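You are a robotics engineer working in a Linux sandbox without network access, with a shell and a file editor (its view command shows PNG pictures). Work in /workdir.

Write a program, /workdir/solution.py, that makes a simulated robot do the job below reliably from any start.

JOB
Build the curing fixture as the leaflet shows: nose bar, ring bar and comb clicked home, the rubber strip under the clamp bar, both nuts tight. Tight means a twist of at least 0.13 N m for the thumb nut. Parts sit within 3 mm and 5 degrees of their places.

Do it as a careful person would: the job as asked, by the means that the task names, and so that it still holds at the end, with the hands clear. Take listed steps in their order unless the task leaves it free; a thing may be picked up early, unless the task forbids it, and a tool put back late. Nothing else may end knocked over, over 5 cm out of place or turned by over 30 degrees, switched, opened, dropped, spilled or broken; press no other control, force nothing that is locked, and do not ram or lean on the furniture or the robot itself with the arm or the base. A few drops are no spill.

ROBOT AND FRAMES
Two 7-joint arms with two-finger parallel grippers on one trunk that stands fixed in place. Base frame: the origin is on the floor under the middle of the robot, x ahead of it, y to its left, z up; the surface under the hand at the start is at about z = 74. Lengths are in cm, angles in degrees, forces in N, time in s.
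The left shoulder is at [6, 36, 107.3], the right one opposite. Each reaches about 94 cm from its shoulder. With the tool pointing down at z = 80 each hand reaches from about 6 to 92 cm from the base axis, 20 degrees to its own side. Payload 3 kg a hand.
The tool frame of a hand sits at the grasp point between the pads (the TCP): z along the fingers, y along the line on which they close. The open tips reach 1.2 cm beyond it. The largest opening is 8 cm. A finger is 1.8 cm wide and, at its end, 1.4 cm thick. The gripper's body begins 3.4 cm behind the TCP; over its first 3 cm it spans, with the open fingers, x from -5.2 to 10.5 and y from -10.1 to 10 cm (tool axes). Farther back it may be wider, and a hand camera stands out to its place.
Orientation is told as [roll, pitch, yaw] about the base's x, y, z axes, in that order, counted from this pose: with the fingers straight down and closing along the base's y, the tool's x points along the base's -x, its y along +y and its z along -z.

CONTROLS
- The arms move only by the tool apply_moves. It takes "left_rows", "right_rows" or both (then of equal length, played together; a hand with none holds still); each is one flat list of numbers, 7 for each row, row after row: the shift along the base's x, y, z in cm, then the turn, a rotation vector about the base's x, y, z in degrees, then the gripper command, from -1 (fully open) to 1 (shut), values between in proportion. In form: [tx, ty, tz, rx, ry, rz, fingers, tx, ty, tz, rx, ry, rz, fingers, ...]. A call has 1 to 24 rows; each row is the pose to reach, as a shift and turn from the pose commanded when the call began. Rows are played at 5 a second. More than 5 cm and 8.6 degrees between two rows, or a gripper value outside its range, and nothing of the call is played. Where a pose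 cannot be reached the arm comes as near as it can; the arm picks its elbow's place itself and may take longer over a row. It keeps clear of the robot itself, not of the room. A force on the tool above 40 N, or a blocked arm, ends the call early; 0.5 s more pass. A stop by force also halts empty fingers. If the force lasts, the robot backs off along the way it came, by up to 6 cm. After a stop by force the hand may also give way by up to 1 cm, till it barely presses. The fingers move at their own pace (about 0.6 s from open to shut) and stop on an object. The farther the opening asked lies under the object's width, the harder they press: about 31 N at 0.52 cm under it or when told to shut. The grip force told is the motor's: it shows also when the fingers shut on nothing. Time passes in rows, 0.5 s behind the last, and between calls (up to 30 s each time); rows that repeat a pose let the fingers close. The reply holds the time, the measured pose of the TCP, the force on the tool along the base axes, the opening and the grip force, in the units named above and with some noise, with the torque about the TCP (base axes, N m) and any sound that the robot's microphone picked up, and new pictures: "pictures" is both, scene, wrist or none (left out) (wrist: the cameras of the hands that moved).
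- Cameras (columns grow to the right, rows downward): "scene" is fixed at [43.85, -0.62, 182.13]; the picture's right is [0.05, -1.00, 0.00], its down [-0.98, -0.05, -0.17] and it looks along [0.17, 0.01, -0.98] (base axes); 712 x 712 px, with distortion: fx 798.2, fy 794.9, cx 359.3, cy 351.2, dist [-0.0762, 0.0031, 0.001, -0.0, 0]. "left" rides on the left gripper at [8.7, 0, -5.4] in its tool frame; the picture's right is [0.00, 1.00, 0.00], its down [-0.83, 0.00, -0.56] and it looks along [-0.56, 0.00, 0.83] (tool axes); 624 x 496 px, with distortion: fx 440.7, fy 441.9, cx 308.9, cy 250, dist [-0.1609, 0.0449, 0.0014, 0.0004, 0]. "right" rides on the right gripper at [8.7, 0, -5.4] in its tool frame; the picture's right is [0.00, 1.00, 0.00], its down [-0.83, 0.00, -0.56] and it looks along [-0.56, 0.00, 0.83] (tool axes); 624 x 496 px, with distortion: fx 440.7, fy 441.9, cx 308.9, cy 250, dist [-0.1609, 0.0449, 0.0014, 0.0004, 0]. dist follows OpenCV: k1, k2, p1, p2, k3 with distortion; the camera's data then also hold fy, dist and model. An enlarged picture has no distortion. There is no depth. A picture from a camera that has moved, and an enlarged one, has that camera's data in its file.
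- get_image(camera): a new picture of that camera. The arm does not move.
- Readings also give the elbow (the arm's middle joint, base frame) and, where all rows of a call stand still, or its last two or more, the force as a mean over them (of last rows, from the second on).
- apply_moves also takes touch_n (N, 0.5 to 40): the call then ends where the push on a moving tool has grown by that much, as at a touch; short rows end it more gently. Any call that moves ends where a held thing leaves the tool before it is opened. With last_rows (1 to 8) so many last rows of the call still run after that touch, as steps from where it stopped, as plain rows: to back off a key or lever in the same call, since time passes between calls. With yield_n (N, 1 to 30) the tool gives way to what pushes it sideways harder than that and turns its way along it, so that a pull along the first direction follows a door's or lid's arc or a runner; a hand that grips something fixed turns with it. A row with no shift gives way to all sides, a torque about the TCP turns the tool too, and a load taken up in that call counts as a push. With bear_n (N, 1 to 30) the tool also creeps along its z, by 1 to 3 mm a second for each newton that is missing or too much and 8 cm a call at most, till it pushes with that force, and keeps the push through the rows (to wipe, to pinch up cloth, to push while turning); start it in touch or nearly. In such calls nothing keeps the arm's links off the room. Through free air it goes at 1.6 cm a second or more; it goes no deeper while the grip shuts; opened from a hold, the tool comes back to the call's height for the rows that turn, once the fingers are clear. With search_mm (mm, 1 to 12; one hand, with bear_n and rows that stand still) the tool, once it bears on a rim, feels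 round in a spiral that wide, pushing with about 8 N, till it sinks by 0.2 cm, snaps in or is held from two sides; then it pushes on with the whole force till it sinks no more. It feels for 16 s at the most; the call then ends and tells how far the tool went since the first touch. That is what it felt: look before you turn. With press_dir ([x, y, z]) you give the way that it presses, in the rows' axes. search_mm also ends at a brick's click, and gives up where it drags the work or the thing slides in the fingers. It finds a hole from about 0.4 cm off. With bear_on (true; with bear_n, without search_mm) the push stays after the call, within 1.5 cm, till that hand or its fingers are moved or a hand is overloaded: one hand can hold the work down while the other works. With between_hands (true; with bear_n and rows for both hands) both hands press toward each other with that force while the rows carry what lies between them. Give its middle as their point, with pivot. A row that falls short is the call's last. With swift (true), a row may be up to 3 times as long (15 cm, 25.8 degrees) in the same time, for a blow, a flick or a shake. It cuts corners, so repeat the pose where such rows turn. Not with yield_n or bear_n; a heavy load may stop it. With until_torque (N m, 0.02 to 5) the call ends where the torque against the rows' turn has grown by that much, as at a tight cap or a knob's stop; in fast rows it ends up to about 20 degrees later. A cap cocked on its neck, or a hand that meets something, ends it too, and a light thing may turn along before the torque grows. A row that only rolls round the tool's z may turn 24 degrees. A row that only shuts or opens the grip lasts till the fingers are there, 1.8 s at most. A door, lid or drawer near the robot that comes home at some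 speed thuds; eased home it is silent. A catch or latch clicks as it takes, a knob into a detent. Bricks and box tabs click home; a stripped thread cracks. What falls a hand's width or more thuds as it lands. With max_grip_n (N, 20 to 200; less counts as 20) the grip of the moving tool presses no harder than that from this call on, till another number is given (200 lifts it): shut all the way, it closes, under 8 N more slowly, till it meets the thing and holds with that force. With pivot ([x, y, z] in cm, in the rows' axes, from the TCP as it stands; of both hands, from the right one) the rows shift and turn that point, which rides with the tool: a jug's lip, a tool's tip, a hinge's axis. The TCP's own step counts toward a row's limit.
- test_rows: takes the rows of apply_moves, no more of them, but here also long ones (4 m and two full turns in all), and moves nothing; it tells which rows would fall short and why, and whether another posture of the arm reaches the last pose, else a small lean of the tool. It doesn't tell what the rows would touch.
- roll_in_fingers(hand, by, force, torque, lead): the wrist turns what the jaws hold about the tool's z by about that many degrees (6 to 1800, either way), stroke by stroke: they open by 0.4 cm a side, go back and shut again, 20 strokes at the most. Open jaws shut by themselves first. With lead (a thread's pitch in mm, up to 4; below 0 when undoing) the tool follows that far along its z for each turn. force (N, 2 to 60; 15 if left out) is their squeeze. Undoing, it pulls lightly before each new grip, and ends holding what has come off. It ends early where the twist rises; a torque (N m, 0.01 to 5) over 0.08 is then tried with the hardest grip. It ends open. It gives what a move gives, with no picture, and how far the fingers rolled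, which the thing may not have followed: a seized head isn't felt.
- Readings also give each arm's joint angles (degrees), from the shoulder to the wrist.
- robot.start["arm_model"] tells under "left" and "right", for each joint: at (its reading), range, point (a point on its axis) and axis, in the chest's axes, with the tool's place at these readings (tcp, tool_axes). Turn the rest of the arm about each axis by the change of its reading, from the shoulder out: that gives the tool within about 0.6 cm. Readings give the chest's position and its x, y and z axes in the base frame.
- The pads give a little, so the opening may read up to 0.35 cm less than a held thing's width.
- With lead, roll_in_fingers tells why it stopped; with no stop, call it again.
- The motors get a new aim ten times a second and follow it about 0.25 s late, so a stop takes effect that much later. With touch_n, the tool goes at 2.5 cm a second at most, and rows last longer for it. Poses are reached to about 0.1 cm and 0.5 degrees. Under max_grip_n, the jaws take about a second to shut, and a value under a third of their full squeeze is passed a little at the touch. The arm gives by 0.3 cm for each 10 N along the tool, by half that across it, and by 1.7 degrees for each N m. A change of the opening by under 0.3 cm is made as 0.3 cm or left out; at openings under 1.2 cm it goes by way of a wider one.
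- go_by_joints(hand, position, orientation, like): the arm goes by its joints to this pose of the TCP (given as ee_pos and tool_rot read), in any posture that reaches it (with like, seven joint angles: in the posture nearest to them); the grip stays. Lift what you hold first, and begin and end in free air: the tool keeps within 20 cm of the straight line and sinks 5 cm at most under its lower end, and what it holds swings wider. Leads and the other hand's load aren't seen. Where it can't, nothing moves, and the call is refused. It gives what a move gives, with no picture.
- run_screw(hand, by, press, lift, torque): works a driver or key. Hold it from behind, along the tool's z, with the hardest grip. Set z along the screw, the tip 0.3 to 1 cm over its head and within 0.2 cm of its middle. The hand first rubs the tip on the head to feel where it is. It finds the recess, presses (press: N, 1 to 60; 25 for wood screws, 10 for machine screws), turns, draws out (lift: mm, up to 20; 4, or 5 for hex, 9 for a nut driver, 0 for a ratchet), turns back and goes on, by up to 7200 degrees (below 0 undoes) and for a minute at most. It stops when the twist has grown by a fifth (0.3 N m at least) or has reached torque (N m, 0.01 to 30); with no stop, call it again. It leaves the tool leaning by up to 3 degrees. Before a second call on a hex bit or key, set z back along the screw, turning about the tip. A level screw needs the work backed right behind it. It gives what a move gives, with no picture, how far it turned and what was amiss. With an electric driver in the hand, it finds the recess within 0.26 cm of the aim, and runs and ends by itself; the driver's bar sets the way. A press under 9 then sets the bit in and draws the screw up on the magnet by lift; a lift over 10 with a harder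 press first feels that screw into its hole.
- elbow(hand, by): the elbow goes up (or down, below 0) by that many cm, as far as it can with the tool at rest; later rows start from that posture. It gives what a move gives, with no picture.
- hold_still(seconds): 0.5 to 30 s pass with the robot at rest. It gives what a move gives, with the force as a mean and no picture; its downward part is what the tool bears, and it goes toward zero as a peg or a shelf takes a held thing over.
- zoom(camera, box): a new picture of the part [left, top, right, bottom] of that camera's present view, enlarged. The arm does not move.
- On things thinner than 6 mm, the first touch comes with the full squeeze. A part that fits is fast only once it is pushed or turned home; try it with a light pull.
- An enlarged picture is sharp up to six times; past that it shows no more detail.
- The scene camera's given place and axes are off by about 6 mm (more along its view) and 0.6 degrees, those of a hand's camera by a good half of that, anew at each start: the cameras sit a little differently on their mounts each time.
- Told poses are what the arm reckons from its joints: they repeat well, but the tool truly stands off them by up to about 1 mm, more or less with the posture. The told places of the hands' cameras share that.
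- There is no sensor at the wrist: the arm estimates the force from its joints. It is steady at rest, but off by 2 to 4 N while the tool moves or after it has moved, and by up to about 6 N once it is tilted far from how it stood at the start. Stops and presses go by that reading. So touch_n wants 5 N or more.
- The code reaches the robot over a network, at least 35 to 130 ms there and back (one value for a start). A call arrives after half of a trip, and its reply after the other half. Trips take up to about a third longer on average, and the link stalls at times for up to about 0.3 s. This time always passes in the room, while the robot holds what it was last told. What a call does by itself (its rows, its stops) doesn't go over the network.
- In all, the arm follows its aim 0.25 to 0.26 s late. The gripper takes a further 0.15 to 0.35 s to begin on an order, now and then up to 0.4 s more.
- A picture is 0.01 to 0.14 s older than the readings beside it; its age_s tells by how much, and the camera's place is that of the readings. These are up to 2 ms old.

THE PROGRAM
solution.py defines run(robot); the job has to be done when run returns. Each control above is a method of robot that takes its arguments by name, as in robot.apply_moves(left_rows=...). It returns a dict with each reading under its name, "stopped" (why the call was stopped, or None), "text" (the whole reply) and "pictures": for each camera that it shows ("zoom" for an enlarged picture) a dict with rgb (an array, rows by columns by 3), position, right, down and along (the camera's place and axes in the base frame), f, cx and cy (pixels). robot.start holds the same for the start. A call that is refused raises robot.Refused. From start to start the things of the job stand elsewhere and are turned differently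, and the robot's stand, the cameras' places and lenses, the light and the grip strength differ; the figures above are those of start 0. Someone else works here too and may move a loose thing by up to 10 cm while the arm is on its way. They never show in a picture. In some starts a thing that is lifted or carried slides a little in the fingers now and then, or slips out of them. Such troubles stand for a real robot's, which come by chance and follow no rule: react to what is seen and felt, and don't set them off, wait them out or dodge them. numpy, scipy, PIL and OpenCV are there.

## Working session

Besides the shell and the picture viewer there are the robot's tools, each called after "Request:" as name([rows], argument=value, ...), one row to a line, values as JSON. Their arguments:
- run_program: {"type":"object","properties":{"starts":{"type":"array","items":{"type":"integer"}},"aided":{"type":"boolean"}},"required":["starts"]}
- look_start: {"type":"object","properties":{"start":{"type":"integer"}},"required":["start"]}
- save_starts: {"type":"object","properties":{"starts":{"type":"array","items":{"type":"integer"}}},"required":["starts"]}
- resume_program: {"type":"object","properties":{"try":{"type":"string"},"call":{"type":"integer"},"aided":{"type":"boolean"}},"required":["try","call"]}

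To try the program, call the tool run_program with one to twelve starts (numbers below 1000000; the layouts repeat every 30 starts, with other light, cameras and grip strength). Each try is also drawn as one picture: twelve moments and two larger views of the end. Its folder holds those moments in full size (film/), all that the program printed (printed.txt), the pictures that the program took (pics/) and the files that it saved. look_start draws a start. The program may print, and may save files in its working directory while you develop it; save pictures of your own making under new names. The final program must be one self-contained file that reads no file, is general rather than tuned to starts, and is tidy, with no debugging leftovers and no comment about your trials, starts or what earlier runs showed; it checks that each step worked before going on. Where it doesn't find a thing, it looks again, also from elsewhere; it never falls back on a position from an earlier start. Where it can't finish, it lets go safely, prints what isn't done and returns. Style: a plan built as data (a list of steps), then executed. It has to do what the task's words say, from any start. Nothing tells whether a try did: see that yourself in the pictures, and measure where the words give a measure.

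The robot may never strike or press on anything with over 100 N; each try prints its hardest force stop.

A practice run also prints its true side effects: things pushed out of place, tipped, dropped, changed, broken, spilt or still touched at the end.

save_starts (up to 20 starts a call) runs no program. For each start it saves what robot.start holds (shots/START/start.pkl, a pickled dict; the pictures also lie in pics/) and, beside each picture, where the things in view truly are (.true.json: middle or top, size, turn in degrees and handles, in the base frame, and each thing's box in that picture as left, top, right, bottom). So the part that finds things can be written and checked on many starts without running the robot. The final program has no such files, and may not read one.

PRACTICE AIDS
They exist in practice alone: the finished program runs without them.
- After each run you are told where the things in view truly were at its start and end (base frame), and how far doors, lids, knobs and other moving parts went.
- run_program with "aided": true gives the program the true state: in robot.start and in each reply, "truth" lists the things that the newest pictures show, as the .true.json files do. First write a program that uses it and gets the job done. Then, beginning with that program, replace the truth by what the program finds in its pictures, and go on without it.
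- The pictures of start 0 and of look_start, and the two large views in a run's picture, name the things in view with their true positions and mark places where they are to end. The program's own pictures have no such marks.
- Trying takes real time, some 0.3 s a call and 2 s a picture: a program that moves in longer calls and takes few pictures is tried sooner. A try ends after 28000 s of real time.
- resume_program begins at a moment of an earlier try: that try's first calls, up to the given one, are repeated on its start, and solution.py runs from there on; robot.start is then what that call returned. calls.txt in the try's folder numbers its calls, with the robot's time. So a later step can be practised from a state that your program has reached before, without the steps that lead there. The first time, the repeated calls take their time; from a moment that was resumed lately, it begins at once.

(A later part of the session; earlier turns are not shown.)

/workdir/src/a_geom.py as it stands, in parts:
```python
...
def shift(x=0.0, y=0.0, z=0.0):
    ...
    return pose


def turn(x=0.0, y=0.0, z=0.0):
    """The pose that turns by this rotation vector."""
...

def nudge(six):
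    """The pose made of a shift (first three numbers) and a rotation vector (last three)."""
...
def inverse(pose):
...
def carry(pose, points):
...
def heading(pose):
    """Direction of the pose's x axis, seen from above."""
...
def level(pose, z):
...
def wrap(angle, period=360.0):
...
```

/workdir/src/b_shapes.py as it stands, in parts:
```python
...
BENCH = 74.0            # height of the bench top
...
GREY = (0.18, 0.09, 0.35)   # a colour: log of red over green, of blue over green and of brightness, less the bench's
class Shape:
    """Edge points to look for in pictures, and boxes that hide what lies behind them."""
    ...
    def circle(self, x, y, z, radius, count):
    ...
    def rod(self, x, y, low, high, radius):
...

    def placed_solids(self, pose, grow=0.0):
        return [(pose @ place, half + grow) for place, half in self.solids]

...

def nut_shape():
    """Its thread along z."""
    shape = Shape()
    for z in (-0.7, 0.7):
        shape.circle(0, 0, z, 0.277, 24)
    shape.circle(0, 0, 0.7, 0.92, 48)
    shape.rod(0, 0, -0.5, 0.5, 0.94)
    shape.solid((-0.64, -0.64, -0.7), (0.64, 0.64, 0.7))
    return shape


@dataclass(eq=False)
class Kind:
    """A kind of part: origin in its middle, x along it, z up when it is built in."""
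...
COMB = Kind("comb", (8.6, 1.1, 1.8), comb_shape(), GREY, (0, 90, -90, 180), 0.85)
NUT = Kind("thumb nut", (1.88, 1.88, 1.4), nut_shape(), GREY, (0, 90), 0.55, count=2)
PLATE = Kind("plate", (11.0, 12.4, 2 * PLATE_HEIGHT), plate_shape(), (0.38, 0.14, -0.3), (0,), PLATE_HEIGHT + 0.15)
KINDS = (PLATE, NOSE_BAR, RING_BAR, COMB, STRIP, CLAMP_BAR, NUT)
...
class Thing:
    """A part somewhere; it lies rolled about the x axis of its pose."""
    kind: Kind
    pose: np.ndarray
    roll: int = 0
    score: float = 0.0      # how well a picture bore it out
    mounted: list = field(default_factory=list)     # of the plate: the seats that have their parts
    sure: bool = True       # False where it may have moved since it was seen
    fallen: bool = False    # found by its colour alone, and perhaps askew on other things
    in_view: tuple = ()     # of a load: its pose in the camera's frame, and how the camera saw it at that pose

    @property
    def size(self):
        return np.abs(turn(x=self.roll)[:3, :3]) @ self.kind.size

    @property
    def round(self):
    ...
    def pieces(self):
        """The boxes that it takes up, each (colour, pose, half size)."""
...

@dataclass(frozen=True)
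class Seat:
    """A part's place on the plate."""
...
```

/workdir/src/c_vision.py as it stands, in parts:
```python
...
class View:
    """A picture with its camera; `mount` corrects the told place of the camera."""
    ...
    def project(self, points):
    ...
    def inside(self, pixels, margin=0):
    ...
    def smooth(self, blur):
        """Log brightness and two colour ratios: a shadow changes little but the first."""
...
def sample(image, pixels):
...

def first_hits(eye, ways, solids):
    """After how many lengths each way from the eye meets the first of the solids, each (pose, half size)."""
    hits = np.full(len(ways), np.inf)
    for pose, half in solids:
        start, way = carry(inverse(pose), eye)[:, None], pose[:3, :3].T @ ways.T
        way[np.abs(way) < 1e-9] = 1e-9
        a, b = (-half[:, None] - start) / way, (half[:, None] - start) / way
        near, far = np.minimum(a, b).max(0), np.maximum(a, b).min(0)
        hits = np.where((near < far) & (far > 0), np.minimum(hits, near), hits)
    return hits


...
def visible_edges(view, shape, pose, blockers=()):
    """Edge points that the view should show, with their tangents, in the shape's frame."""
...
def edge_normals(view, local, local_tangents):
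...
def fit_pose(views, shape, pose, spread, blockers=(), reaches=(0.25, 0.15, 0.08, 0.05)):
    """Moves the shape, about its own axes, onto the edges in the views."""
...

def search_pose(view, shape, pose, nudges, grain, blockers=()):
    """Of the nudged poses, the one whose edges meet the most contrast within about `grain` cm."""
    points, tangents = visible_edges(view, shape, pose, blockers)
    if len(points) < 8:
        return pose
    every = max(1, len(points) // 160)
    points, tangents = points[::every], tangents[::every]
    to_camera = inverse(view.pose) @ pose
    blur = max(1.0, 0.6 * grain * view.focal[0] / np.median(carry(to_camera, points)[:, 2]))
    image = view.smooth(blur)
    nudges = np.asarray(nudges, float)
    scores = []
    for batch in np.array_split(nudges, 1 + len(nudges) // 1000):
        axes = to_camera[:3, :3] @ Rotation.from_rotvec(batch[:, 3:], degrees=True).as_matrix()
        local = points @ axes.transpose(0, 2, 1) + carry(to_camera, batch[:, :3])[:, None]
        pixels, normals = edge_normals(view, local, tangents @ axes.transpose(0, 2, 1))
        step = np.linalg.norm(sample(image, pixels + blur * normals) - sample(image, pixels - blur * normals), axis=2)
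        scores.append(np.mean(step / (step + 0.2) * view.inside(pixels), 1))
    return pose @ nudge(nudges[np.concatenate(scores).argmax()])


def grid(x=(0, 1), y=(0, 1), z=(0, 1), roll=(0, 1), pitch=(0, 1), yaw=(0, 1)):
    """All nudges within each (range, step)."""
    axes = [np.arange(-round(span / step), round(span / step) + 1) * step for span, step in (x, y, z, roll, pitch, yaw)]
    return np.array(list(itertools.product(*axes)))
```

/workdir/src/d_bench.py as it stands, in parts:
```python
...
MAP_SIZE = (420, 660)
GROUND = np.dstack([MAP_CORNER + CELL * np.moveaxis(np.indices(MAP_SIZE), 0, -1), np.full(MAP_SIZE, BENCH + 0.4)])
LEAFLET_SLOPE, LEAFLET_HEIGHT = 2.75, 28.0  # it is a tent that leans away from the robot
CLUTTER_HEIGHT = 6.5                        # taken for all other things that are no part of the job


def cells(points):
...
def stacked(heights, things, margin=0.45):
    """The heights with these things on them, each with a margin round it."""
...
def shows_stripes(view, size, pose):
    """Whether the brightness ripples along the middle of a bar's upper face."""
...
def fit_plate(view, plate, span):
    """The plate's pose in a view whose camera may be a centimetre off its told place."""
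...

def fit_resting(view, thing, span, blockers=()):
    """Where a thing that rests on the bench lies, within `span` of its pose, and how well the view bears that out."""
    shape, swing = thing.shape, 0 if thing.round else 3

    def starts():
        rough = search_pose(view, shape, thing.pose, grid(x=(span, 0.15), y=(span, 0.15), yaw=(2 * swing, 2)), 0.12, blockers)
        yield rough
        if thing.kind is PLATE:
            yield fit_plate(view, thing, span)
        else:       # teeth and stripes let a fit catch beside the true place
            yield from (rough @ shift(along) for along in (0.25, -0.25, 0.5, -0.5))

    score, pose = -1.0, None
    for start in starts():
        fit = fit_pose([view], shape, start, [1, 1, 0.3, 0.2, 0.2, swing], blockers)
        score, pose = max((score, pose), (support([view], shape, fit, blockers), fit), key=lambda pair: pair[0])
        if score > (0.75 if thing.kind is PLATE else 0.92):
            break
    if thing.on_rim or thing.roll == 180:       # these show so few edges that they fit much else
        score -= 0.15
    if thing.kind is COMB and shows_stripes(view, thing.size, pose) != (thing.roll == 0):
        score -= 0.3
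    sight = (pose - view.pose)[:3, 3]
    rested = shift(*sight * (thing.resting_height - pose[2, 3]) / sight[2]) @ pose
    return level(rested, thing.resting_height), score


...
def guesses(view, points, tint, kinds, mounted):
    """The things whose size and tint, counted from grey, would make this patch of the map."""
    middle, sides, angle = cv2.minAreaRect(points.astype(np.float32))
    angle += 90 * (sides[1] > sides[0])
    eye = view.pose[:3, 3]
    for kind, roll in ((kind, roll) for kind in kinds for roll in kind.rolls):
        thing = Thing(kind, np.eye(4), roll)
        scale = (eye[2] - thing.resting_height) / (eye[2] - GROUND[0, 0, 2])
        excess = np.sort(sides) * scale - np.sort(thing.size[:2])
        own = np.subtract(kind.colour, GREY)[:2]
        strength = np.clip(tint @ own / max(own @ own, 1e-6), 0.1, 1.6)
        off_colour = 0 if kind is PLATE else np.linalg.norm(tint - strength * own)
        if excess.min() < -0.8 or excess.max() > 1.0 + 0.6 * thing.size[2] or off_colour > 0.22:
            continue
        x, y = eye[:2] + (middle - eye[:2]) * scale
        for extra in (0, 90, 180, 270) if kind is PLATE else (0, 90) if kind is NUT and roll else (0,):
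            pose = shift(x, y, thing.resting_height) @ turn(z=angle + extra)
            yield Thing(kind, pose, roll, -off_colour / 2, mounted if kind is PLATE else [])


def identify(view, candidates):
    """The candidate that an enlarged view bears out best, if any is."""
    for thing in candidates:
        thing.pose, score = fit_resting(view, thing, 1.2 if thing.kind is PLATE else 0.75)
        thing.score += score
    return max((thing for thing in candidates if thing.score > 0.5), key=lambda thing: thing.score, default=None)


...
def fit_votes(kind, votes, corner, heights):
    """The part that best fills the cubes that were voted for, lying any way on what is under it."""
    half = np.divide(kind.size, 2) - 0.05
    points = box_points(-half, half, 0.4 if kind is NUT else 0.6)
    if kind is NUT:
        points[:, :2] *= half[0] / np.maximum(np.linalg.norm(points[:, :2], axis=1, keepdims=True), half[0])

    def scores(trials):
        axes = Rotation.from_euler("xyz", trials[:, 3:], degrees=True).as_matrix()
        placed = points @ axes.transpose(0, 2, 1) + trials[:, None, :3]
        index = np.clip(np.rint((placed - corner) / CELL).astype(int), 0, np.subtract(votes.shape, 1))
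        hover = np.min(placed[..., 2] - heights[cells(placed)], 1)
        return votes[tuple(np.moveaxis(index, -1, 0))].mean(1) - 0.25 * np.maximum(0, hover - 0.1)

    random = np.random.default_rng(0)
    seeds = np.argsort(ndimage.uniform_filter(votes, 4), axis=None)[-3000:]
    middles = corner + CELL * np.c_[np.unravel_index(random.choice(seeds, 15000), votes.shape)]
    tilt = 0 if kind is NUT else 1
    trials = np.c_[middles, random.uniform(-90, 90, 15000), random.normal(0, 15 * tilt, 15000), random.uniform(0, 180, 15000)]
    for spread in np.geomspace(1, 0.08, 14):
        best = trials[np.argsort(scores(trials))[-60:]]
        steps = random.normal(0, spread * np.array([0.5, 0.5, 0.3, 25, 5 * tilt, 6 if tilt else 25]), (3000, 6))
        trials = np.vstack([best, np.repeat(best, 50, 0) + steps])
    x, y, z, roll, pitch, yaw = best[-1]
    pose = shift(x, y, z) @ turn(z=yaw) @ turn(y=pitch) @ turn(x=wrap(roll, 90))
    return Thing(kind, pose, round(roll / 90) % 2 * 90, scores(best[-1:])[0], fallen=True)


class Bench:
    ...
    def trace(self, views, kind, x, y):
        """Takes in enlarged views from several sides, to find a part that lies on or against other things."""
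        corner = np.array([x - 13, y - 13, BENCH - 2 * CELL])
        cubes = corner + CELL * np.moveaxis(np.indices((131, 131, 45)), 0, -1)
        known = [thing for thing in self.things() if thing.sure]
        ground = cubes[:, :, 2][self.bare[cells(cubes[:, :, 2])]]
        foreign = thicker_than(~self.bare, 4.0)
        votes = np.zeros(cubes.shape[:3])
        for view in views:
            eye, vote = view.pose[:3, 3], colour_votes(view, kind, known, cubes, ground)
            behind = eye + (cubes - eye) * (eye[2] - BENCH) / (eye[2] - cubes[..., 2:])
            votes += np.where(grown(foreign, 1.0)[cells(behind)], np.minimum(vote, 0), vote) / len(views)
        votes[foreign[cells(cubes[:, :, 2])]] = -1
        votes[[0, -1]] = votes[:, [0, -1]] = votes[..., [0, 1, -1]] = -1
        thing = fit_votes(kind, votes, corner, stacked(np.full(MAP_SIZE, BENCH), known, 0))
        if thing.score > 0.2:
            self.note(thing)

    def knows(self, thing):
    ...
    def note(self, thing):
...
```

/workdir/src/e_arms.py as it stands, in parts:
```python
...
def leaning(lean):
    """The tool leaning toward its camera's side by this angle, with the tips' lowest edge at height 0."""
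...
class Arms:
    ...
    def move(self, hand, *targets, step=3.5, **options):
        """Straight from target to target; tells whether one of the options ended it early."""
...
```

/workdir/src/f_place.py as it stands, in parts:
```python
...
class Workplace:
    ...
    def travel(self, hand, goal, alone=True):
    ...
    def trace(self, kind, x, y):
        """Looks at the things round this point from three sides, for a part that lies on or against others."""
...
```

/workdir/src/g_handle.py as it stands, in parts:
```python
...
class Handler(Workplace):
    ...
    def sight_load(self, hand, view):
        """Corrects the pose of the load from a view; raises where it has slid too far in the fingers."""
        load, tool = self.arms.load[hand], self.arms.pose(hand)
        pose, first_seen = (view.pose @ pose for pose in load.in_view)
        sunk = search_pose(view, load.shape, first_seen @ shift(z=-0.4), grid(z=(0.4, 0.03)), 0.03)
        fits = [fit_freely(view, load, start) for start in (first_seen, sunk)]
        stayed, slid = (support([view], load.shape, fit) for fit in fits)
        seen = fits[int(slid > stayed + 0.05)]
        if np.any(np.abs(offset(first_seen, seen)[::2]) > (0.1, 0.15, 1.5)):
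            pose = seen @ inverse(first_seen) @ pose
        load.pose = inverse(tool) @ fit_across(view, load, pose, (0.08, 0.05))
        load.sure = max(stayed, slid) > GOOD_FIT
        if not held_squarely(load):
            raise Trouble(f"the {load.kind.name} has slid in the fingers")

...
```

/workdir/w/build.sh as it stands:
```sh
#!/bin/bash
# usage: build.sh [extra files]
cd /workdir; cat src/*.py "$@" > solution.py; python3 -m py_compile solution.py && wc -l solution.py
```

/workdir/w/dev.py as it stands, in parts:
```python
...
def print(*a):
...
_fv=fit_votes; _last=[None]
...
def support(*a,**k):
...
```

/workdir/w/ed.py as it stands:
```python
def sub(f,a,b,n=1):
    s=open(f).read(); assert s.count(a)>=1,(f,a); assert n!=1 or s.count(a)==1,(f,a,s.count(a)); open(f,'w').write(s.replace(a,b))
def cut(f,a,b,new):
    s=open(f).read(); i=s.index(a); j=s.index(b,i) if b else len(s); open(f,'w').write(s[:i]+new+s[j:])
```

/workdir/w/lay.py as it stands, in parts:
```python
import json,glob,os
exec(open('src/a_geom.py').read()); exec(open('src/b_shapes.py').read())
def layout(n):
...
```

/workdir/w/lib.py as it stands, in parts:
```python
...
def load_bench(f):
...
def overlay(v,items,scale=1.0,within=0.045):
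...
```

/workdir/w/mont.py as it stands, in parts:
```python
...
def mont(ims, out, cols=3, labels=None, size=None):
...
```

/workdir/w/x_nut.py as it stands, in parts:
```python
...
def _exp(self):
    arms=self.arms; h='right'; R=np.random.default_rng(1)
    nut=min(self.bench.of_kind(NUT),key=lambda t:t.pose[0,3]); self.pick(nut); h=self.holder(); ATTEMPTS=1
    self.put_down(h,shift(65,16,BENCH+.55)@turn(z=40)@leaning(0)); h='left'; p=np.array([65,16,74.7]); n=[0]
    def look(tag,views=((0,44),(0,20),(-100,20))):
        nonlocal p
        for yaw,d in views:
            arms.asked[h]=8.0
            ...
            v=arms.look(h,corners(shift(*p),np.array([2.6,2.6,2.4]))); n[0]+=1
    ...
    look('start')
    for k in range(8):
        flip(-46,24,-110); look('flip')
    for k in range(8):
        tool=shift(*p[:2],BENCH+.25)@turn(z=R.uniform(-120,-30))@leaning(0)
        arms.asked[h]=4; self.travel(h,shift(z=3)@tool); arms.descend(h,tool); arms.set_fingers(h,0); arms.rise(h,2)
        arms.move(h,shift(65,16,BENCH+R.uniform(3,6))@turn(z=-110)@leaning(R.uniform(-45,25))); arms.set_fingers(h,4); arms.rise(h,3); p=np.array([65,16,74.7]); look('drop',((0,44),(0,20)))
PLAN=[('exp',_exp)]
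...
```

View /workdir/w/a.png

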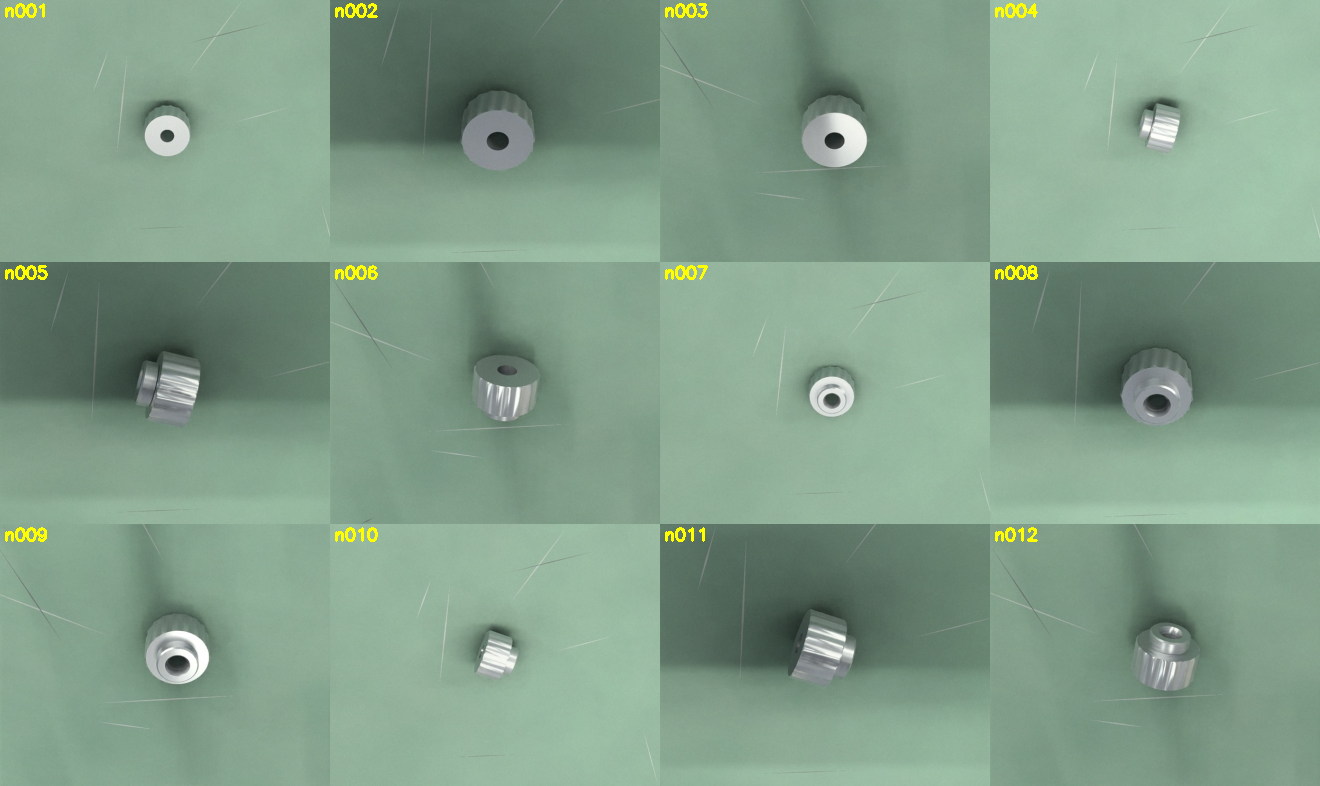

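```bash
cd /workdir; python3 - <<'E'
f='w/x_nut.py'
s=open(f).read().replace("for k in range(8):\n        flip","for k in range(0):\n        flip").replace("for k in range(8):\n        tool","for k in range(16):\n        tool").replace("tool=shift(*p[:2],BENCH+.25)@turn(z=R.uniform(-120,-30))@leaning(0)","tool=shift(*p[:2],BENCH+.3)@turn(z=R.uniform(-120,-30))@leaning(0)").replace("arms.move(h,shift(65,16,BENCH+R.uniform(3,6))@turn(z=-110)@leaning(R.uniform(-45,25)))","self.travel(h,shift(62,17,BENCH+R.uniform(3,7))@turn(z=R.uniform(-125,-80))@leaning(R.choice([-45,-35,-25,25])))")
open(f,'w').write(s)
E
w/build.sh w/dev.py w/resume_t.py w/x_nut.py
```

```text
2087 solution.py
```

Request:
resume_program(try="036_start154", call=60, aided=true)

```text
start 154: the program ran to its end; ended at 497 s after 251 calls; force stops 0; side effects: none; picture: runs/040_start154/film.png
truly, at the start (base frame, cm): fixture plate middle [56.5, 3.5, 76.6], turned -145.0 degrees; rubber strip middle [74.8, 0.3, 74.4], turned -13.0 degrees; clamp bar middle [65.0, -9.4, 74.4], turned -19.0 degrees; slotted nose bar middle [55.3, -17.3, 74.4], turned -106.0 degrees; brass ring bar middle [77.6, -19.7, 74.4], turned -42.0 degrees; cord comb middle [61.6, -32.6, 74.5], turned 13.0 degrees; thumb nut middle [62.8, -17.4, 74.7], turned -87.0 degrees; thumb nut middle [66.9, -21.4, 74.7], turned 100.0 degrees; blue connector middle [69.0, 33.0, 77.2], turned -90.0 degrees; beige connector middle [69.0, 36.2, 77.2], turned -90.0 degrees; leaflet middle [93.3, -13.1, 87.3], turned -92.0 degrees; blue connector middle [69.0, 39.4, 77.2], turned -90.0 degrees; teal connector middle [69.0, 42.6, 77.2], turned -90.0 degrees; connector rack middle [69.0, 41.0, 74.8], turned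 -90.0 degrees
truly, at the end (base frame, cm): fixture plate middle [48.4, 0.3, 76.6], turned 180.0 degrees; rubber strip middle [74.8, 0.3, 74.4], turned -13.0 degrees; clamp bar middle [65.0, -9.4, 74.4], turned -19.0 degrees; slotted nose bar middle [55.3, -17.3, 74.4], turned -106.0 degrees; brass ring bar middle [77.6, -19.7, 74.4], turned -42.0 degrees; cord comb middle [61.6, -32.6, 74.5], turned 13.0 degrees; thumb nut middle [59.8, 14.3, 74.9], turned -117.0 degrees; thumb nut middle [66.9, -21.4, 74.7], turned 100.0 degrees; blue connector middle [69.0, 33.0, 77.2], turned -90.0 degrees; beige connector middle [69.0, 36.2, 77.2], turned -90.0 degrees; blue connector middle [69.0, 39.4, 77.2], turned -90.0 degrees; connector rack middle [69.0, 41.0, 74.8], turned -90.0 degrees; teal connector middle [69.0, 42.6, 77.2], turned -90.0 degrees; beige connector middle [69.0, 45.8, 77.2], turned -90.0 degrees; teal connector middle [69.0, 49.0, 77.2], turned -90.0 degrees; holder knob middle [78.5, 45.0, 75.4], turned -90.0 degrees
[134s #83]   start [65.0, 16.0, 74.7] tilt 0 yaw -117.0 [74.0, 75.4] 3
[158s #99]   drop [60.7, 13.2, 74.7] tilt 180 yaw 107.0 [74.0, 75.4] 5
[182s #115]   drop [62.0, 12.6, 74.9] tilt 90 yaw -179.0 [73.6, 76.1] 7
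[206s #130]   drop [61.9, 16.9, 74.9] tilt 90 yaw 147.0 [73.6, 76.1] 9
[230s #146]   drop [60.6, 16.0, 74.7] tilt 180 yaw 62.0 [74.0, 75.4] 11
[252s #159]   drop [64.4, 21.3, 74.9] tilt 90 yaw -30.0 [73.6, 76.1] 13
[275s #173]   drop [59.5, 13.6, 74.9] tilt 90 yaw 78.0 [73.6, 76.1] 15
[296s #186]   drop [62.1, 16.4, 74.9] tilt 90 yaw 100.0 [73.6, 76.1] 17
[320s #201]   drop [62.9, 19.0, 74.9] tilt 90 yaw -114.0 [73.6, 76.1] 19
[342s #215]   drop [60.8, 10.9, 74.9] tilt 90 yaw 79.0 [73.6, 76.1] 21
[363s #228]   drop [60.2, 12.3, 74.9] tilt 90 yaw -107.0 [73.6, 76.1] 23
[387s #244]   drop [59.8, 15.8, 74.9] tilt 90 yaw 40.0 [73.6, 76.1] 25
[409s #257]   drop [62.3, 12.3, 74.9] tilt 90 yaw 94.0 [73.6, 76.1] 27
[430s #270]   drop [62.1, 15.5, 74.9] tilt 90 yaw 94.0 [73.6, 76.1] 29
[452s #283]   drop [61.7, 16.5, 74.9] tilt 90 yaw -118.0 [73.6, 76.1] 31
[474s #298]   drop [60.2, 12.8, 74.9] tilt 90 yaw 92.0 [73.6, 76.1] 33
[497s #311]   drop [59.8, 14.3, 74.9] tilt 90 yaw -117.0 [73.6, 76.1] 35
[497s #311] The fixture is built.
```

```bash
cd /workdir; cp -r src src_v2_backup; cat > w/t.py <<'E'
import sys; sys.path.insert(0,'w')
from ed import *
cut('src/b_shapes.py','def nut_shape','@dataclass(eq=False)\nclass Kind','''def nut_shape():
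    """A knurled head on a collar, with the thread along z."""
    shape = Shape()
    for z, radius, count in ((0.7, 0.277, 24), (0.7, 0.92, 48), (-0.3, 0.92, 48), (-0.7, 0.54, 32), (-0.7, 0.33, 24)):
        shape.circle(0, 0, z, radius, count)
    for low, high, radius in ((-0.3, 0.7, 0.92), (-0.7, -0.3, 0.54)):
        shape.rod(0, 0, low + 0.08, high - 0.08, radius + 0.015)
        shape.cylinder(low, high, radius)
    return shape


''')
sub('src/b_shapes.py','''    def placed_solids(self''','''    def cylinder(self, low, high, radius):
        half = np.array([0.96 * radius, 0.26 * radius, (high - low) / 2])
        self.solids += [(shift(z=(low + high) / 2) @ turn(z=angle), half) for angle in range(0, 180, 30)]

    def placed_solids(self''')
sub('src/b_shapes.py','GREY, (0, 90), 0.55, count=2','GREY, (0, 90, 180), 0.55, count=2')
E
python3 w/t.py; cd w; cat > t.py <<'E'
from lib import *
def lv(f):
    d=pickle.load(open(f,'rb')); v=View.__new__(View); v.__dict__=d['view']; return v,d['truth']
ims=[]
for f in sorted(glob.glob('/workdir/runs/039_start154/n*.pkl'))+sorted(glob.glob('/workdir/runs/040_start154/n*.pkl'))[3:15]:
    v,t=lv(f); res={}
    for roll in (0,90,180):
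        for yaw in range(0,360,45 if roll==90 else 360):
            th=Thing(NUT,np.eye(4),roll); pose=shift(*t['centre'][:2],th.resting_height)@shift(.2,-.2)@turn(z=yaw); sh=th.shape
            r=search_pose(v,sh,pose,grid(x=(.75,.15),y=(.75,.15),yaw=(24*(roll==90),8)),.12)
            fit=fit_pose([v],sh,r,[1,1,.3,.2,.2,6*(roll==90)]); s=support([v],sh,fit)
            res.setdefault(roll,[]).append((s,fit,sh))
    b={k:max(x,key=lambda a:a[0]) for k,x in res.items()}
    print(f[-8:],t['tilt'],{k:round(float(x[0]),2) for k,x in b.items()},np.array(sorted([x[0] for x in res[90]])[::-1][:4]),b[t['tilt']][1][:3,3]-t['centre'],round(heading(b[90][1])))
    s,fit,sh=b[t['tilt']]; im=overlay(v,[(sh,fit,())]); c=np.int32(v.project(fit[:3,3])); ims.append(im[max(0,c[1]-130):c[1]+130,max(0,c[0]-130):c[0]+130])
mont(ims,'a.png',6,size=260)
E
OMP_NUM_THREADS=1 python3 t.py
```

```text
n001.pkl 0 {0: 0.97, 90: 0.39, 180: 0.61} [0.39 0.35 0.3  0.29] [-0.01 -0.01  0.06] 104
n002.pkl 0 {0: 0.98, 90: 0.52, 180: 0.62} [0.52 0.5  0.49 0.43] [-0.02 -0.03  0.01] -90
n003.pkl 0 {0: 0.93, 90: 0.45, 180: 0.61} [0.45 0.43 0.42 0.35] [ 0.02 -0.01 -0.  ] 169
n004.pkl 90 {0: 0.36, 90: 0.83, 180: 0.45} [0.83 0.83 0.59 0.47] [-0.04 -0.08  0.06] 164
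n005.pkl 90 {0: 0.45, 90: 0.91, 180: 0.55} [0.91 0.82 0.54 0.5 ] [-0.08 -0.11  0.1 ] 164
n006.pkl 90 {0: 0.58, 90: 0.95, 180: 0.51} [0.95 0.95 0.57 0.56] [ 0.01 -0.06  0.02] 163
n007.pkl 180 {0: 0.78, 90: 0.39, 180: 0.92} [0.39 0.37 0.32 0.32] [ 0.08 -0.07 -0.01] -92
n008.pkl 180 {0: 0.87, 90: 0.67, 180: 0.91} [0.67 0.62 0.59 0.51] [ 0.02 -0.09  0.01] 177
n009.pkl 180 {0: 0.82, 90: 0.61, 180: 0.95} [0.61 0.56 0.51 0.42] [ 0.05 -0.08 -0.  ] 162
n010.pkl 90 {0: 0.32, 90: 0.92, 180: 0.44} [0.92 0.91 0.46 0.45] [ 0.01 -0.09  0.04] -20
n011.pkl 90 {0: 0.43, 90: 0.94, 180: 0.47} [0.94 0.94 0.56 0.55] [-0.03 -0.09 -0.01] -20
n012.pkl 90 {0: 0.6, 90: 0.89, 180: 0.47} [0.89 0.89 0.52 0.43] [ 0.06 -0.    0.11] -19
n004.pkl 180 {0: 0.84, 90: 0.47, 180: 0.97} [0.47 0.42 0.41 0.35] [ 0.03 -0.04  0.02] 1
n005.pkl 180 {0: 0.88, 90: 0.62, 180: 0.97} [0.62 0.6  0.56 0.55] [-0.02 -0.03  0.02] 2
n006.pkl 90 {0: 0.39, 90: 0.81, 180: 0.54} [0.81 0.68 0.54 0.48] [-0.01 -0.05  0.19] 0
n007.pkl 90 {0: 0.37, 90: 0.99, 180: 0.39} [0.99 0.56 0.52 0.5 ] [-0.08 -0.08  0.05] 1
n008.pkl 90 {0: 0.31, 90: 0.92, 180: 0.38} [0.92 0.5  0.4  0.39] [ 0.05 -0.05  0.  ] -33
n009.pkl 90 {0: 0.45, 90: 0.97, 180: 0.48} [0.97 0.54 0.53 0.53] [-0.   -0.07 -0.01] -32
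n010.pkl 180 {0: 0.82, 90: 0.44, 180: 0.95} [0.44 0.41 0.41 0.34] [ 0.03 -0.06  0.02] 157
n011.pkl 180 {0: 0.87, 90: 0.7, 180: 0.95} [0.7  0.63 0.58 0.52] [ 0.   -0.09 -0.02] 3
n012.pkl 90 {0: 0.37, 90: 0.86, 180: 0.39} [0.86 0.66 0.51 0.49] [ 0.03 -0.01  0.04] 151
n013.pkl 90 {0: 0.52, 90: 0.91, 180: 0.56} [0.91 0.9  0.66 0.65] [-0.02 -0.05  0.03] 151
n014.pkl 90 {0: 0.65, 90: 0.9, 180: 0.7} [0.9  0.87 0.79 0.74] [-0.12 -0.14  0.06] 167
n015.pkl 90 {0: 0.55, 90: 0.94, 180: 0.47} [0.94 0.93 0.6  0.58] [-0.  -0.1  0. ] -103
```

View /workdir/w/a.png

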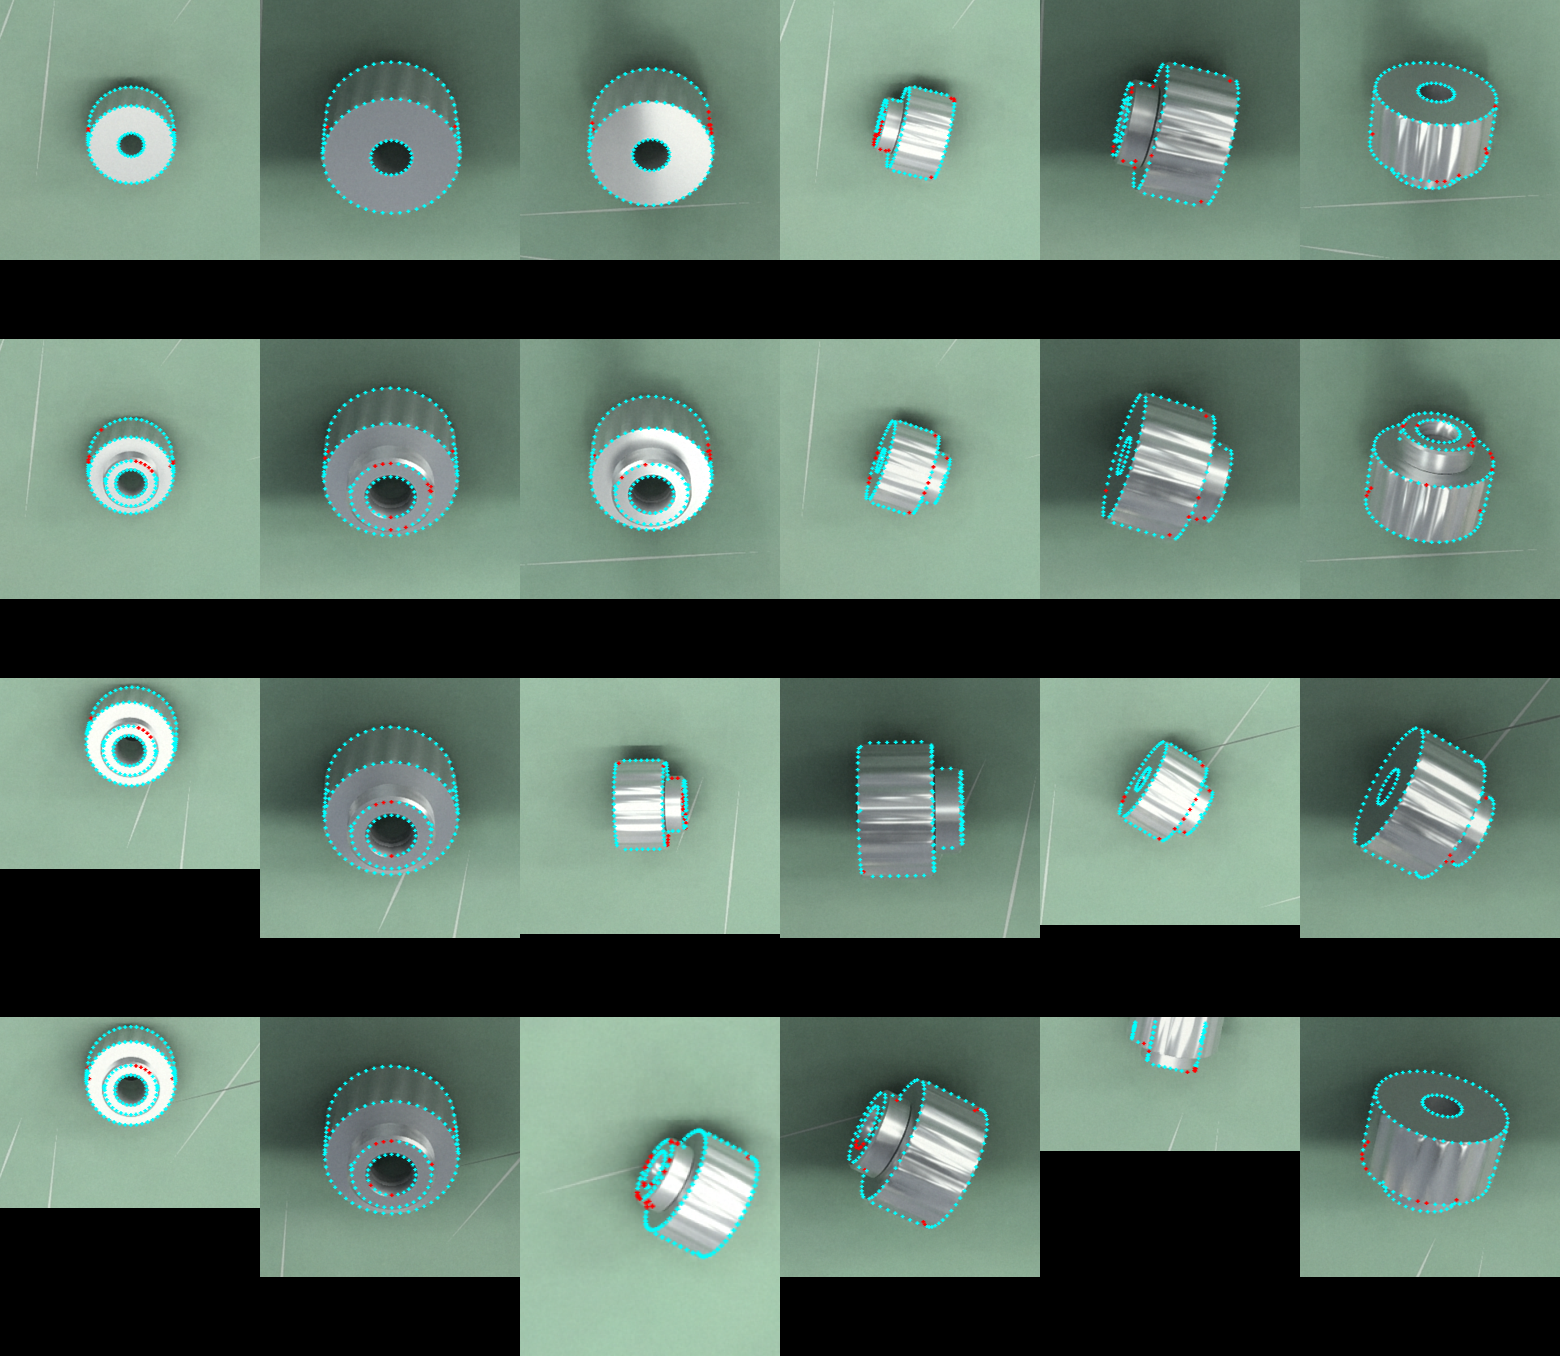

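```bash
cd /workdir; cat > w/t.py <<'E'
import sys; sys.path.insert(0,'w')
from ed import *
B,C,D,E,F,G,H=['src/'+n+'.py' for n in 'b_shapes c_vision d_bench e_arms f_place g_handle h_job'.split()]
sub(B,'''@dataclass(frozen=True)
class Seat''','''def postures(kind, pose):
    """The things of this kind that rest on the bench in some way at about this pose."""
    for roll in kind.rolls:
        thing = Thing(kind, pose, roll)
        for yaw in range(0, 360, 90 if kind is PLATE else 45 if thing.on_rim else 360):
            yield Thing(kind, level(pose, thing.resting_height) @ turn(z=yaw), roll)


def fallen(kind, pose, score):
    """The thing whose shape has this pose."""
    if kind is NUT:
        x, y, z = pose[:3, 2]
        pose = shift(*pose[:3, 3]) @ turn(z=np.degrees(np.arctan2(x, -y))) @ turn(x=np.degrees(np.arccos(z)))
    roll = max((0, 90, 180, -90), key=lambda roll: (pose @ turn(x=-roll))[2, 2])
    return Thing(kind, pose @ turn(x=-roll), roll, score, fallen=True)


@dataclass(frozen=True)
class Seat''')
sub(B,"# found by its colour alone, and perhaps askew on other things","# may lie askew, on or against other things")
sub(C,'''def first_hits(eye, ways, solids):
    """After how many lengths each way from the eye meets the first of the solids, each (pose, half size)."""
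    hits = np.full(len(ways), np.inf)
    for pose, half in solids:
        start, way = carry(inverse(pose), eye)[:, None], pose[:3, :3].T @ ways.T''','''def first_hits(starts, ways, solids):
    """After how many lengths each way from its start meets the first of the solids, each (pose, half size)."""
    starts, ways = np.atleast_2d(starts, ways)
    hits = np.full(max(len(starts), len(ways)) if len(ways) else 0, np.inf)
    for pose, half in solids:
        start, way = carry(inverse(pose), starts).T, pose[:3, :3].T @ ways.T''')
cut(C,'def search_pose','def grid','''def contrasts(view, shape, pose, nudges, grain, blockers=()):
    """For each nudged pose, how much contrast its edges meet within about `grain` cm."""
    points, tangents = visible_edges(view, shape, pose, blockers)
    if len(points) < 8:
        return np.zeros(len(nudges))
    every = max(1, len(points) // 160)
    points, tangents = points[::every], tangents[::every]
    to_camera = inverse(view.pose) @ pose
    blur = max(1.0, 0.6 * grain * view.focal[0] / np.median(carry(to_camera, points)[:, 2]))
    image = view.smooth(blur)
    scores = []
    for batch in np.array_split(nudges, 1 + len(nudges) // 1000):
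        axes = to_camera[:3, :3] @ Rotation.from_rotvec(batch[:, 3:], degrees=True).as_matrix()
        local = points @ axes.transpose(0, 2, 1) + carry(to_camera, batch[:, :3])[:, None]
        pixels, normals = edge_normals(view, local, tangents @ axes.transpose(0, 2, 1))
        step = np.linalg.norm(sample(image, pixels + blur * normals) - sample(image, pixels - blur * normals), axis=2)
        scores.append(np.mean(step / (step + 0.2) * view.inside(pixels), 1))
    return np.concatenate(scores)


def search_pose(views, shape, pose, nudges, grain, blockers=()):
    """Of the nudged poses, the one whose edges meet the most contrast."""
    scores = sum(contrasts(view, shape, pose, nudges, grain, blockers) for view in views)
    return pose @ nudge(nudges[scores.argmax()]) if scores.any() else pose


''')
sub(C,"return np.array(list(itertools.product(*axes)))\n","return np.array(list(itertools.product(*axes)), float)\n")
for f in (D,G,H):
    s=open(f).read().replace('search_pose(view,','search_pose([view],'); open(f,'w').write(s)
cut(D,'def fit_resting','    sight = (pose - view.pose)','''def fit_resting(view, thing, span, blockers=()):
    """Where a thing that rests on the bench lies, within `span` of its pose, and how well the view bears that out."""
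    shape, swing = thing.shape, 0 if thing.round else 8 if thing.on_rim else 2

    def starts():
        nudges = grid(x=(span, 0.15), y=(span, 0.15), yaw=(3 * swing, swing or 1))
        rough = search_pose([view], shape, thing.pose, nudges, 0.12, blockers)
        yield rough
        if thing.kind is PLATE:
            yield fit_plate(view, thing, span)
        elif thing.kind is not NUT:     # teeth and stripes let a fit catch beside the true place
            yield from (rough @ shift(along) for along in (0.25, -0.25, 0.5, -0.5))

    score, pose = -1.0, None
    for start in starts():
        fit = fit_pose([view], shape, start, [1, 1, 0.3, 0.2, 0.2, 1.5 * swing], blockers)
        score, pose = max((score, pose), (support([view], shape, fit, blockers), fit), key=lambda pair: pair[0])
        if score > (0.75 if thing.kind is PLATE else 0.92):
            break
    score -= HANDICAPS.get((thing.kind, thing.roll), 0)
    if thing.kind is COMB and shows_stripes(view, thing.size, pose) != (thing.roll == 0):
        score -= 0.3
''')
sub(D,'''CLUTTER_HEIGHT = 6.5                        # taken for all other things that are no part of the job
''','''CLUTTER_HEIGHT = 6.5                        # taken for all other things that are no part of the job
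HANDICAPS = {(COMB, 180): 0.15, (NUT, 0): 0.1, (NUT, 90): 0.1}  # postures whose few edges fit much else
''')
cut(D,'    for kind, roll in ((kind, roll)','def identify','''    for thing in (thing for kind in kinds for thing in postures(kind, turn(z=angle))):
        scale = (eye[2] - thing.resting_height) / (eye[2] - GROUND[0, 0, 2])
        excess = np.sort(sides) * scale - np.sort(thing.size[:2])
        own = np.subtract(thing.kind.colour, GREY)[:2]
        strength = np.clip(tint @ own / max(own @ own, 1e-6), 0.1, 1.6)
        off_colour = 0 if thing.kind is PLATE else np.linalg.norm(tint - strength * own)
        if excess.min() > -0.8 and excess.max() < 1.0 + 0.6 * thing.size[2] and off_colour < 0.22:
            pose = shift(*eye[:2] + (middle - eye[:2]) * scale) @ thing.pose
            yield replace(thing, pose=pose, score=-off_colour / 2, mounted=mounted if thing.kind is PLATE else [])


''')
sub(D,'''    pose = shift(x, y, z) @ turn(z=yaw) @ turn(y=pitch) @ turn(x=wrap(roll, 90))
    return Thing(kind, pose, round(roll / 90) % 2 * 90, scores(best[-1:])[0], fallen=True)
''','''    return shift(x, y, z) @ turn(z=yaw) @ turn(y=pitch) @ turn(x=roll), scores(best[-1:])[0]


def fit_fallen(views, kind, rough, blockers):
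    """The pose near a rough one, rolled any way, whose edges the views bear out best, and how well they do."""
    if kind is NUT:
        turns = [turn(z=yaw) @ turn(x=tilt) for tilt in range(0, 181, 30) for yaw in range(0, 360, 30 if tilt % 180 else 360)]
        nudges = grid(x=(0.9, 0.3), y=(0.9, 0.3), z=(0.9, 0.3))
    else:
        turns = [turn(x=roll) for roll in np.arange(0, 360 if kind is COMB else 180, 22.5)]
        nudges = grid(x=(0.4, 0.2), y=(0.6, 0.15), z=(0.6, 0.15))
    starts = [search_pose(views, kind.shape, rough @ each, nudges, 0.15, blockers) for each in turns]
    fits = [fit_pose(views, kind.shape, start, [0.3, 0.3, 0.3, 12, *[12 if kind is NUT else 3] * 2], blockers) for start in starts]
    return max(((fit, support(views, kind.shape, fit, blockers)) for fit in fits), key=lambda pair: pair[1])
''')
sub(D,'"""The part that best fills the cubes that were voted for, lying any way on what is under it."""','"""The pose in which a part, lying on what is under it, best fills the cubes that were voted for, and how well."""')
sub(D,'''        thing = fit_votes(kind, votes, corner, stacked(np.full(MAP_SIZE, BENCH), known, 0))
        if thing.score > 0.2:
            self.note(thing)
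''','''        rough, share = fit_votes(kind, votes, corner, stacked(np.full(MAP_SIZE, BENCH), known, 0))
        exact, score = fit_fallen(views, kind, rough, [(pose, half) for thing in known for _, pose, half in thing.pieces()])
        if share > 0.05 and score > 0.65:
            self.note(fallen(kind, exact, score))
        elif share > 0.2:
            self.note(fallen(kind, rough, share))
''')
E
python3 w/t.py; cd w; cat > tr2.py <<'E'
from lib import *
import lib
rec={}; _fv=lib.fit_votes; _ff=lib.fit_fallen
def fv(*a): rec['v']=_fv(*a); return rec['v']
def ff(*a): rec['b']=a[3]; rec['f']=_ff(*a); return rec['f']
lib.fit_votes=fv; lib.fit_fallen=ff
ims=[]
for a in sys.argv[1:]:
    r,n=a.split(':'); f=glob.glob(f'/workdir/runs/{r}/t{int(n):03d}.pkl')[0]; d=pickle.load(open(f,'rb')); b,_=load_bench(d['bench']); K={k.name:k for k in KINDS}[d['kind']]
    vs=[]
    for x in d['views']: v=View.__new__(View); v.__dict__=x; vs.append(v)
    t0=time.time(); b.trace(vs,K,d['x'],d['y']); p,s=rec['f']; t=fallen(K,p,s)
    print(a,K.name,'vote %.2f'%rec['v'][1],rec['v'][0][:3,3],'edge %.2f'%s,p[:3,3],t.roll,t.pose[2,:2],'%.1fs'%(time.time()-t0),flush=True)
    for v in vs:
        im=overlay(v,[(K.shape,p,rec['b'])]); h=90 if K is NUT else 190; c=np.int32(np.clip(v.project(p[:3,3]),h,v.size-h)); ims.append(cv2.resize(im[c[1]-h:c[1]+h,c[0]-h:c[0]+h],(230,230)))
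while len(ims)%6: ims.append(0*ims[0])
cv2.imwrite('/workdir/w/a.png',np.vstack([np.hstack(ims[k:k+6]) for k in range(0,len(ims),6)])[...,::-1])
E
OMP_NUM_THREADS=1 python3 tr2.py 037_start171:16 037_start171:46 037_start176:27 037_start169:155 037_start172:51 037_start172:52 037_start172:127 037_start172:128 037_start173:70 037_start173:3 037_start166:79 037_start166:53
```

```text
037_start171:16 ring bar vote 0.88 [51.08  1.68 77.29] edge 0.92 [51.07  1.61 77.22] 0 [ 0.   -0.02] 6.9s
037_start171:46 ring bar vote 0.82 [51.    7.83 77.31] edge 0.93 [50.91  7.76 77.21] 180 [-0.   -0.01] 6.3s
037_start176:27 rubber strip vote 0.89 [49.9  -4.56 77.5 ] edge 0.78 [49.97 -4.53 77.08] 180 [0.   0.06] 7.1s
037_start169:155 rubber strip vote 0.94 [49.58  6.48 77.54] edge 0.86 [49.56  6.39 77.49] 0 [0.   0.44] 8.2s
037_start172:51 thumb nut vote 0.46 [51.04  7.28 78.62] edge 0.89 [51.06  7.52 78.27] 0 [0.   0.46] 13.9s
037_start172:52 thumb nut vote 0.43 [51.15  7.3  78.17] edge 0.89 [51.12  7.54 77.83] 90 [ 0.   -0.59] 12.4s
037_start172:127 thumb nut vote 0.14 [54.08 21.98 74.95] edge 0.69 [54.09 21.97 75.04] 90 [ 0.   -0.19] 11.8s
037_start172:128 thumb nut vote 0.00 [49.21 -0.53 76.94] edge 0.93 [50.19 -0.43 77.24] 90 [ 0.  -0.1] 10.1s
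037_start173:70 thumb nut vote 0.23 [52.72  0.55 75.09] edge 0.75 [53.1   0.35 74.91] 90 [0.   0.05] 13.9s
037_start173:3 nose bar vote 0.87 [ 50.88 -10.7   74.99] edge 0.72 [ 50.96 -10.61  74.55] 180 [0.   0.06] 10.0s
037_start166:79 thumb nut vote 0.14 [ 42.6  -15.37  74.95] edge 0.62 [ 42.66 -15.3   74.64] 0 [0.   0.37] 15.9s
037_start166:53 thumb nut vote 0.00 [50.17 -8.69 75.23] edge 0.81 [50.46 -9.12 74.91] 180 [ 0.   -0.57] 7.8s
```

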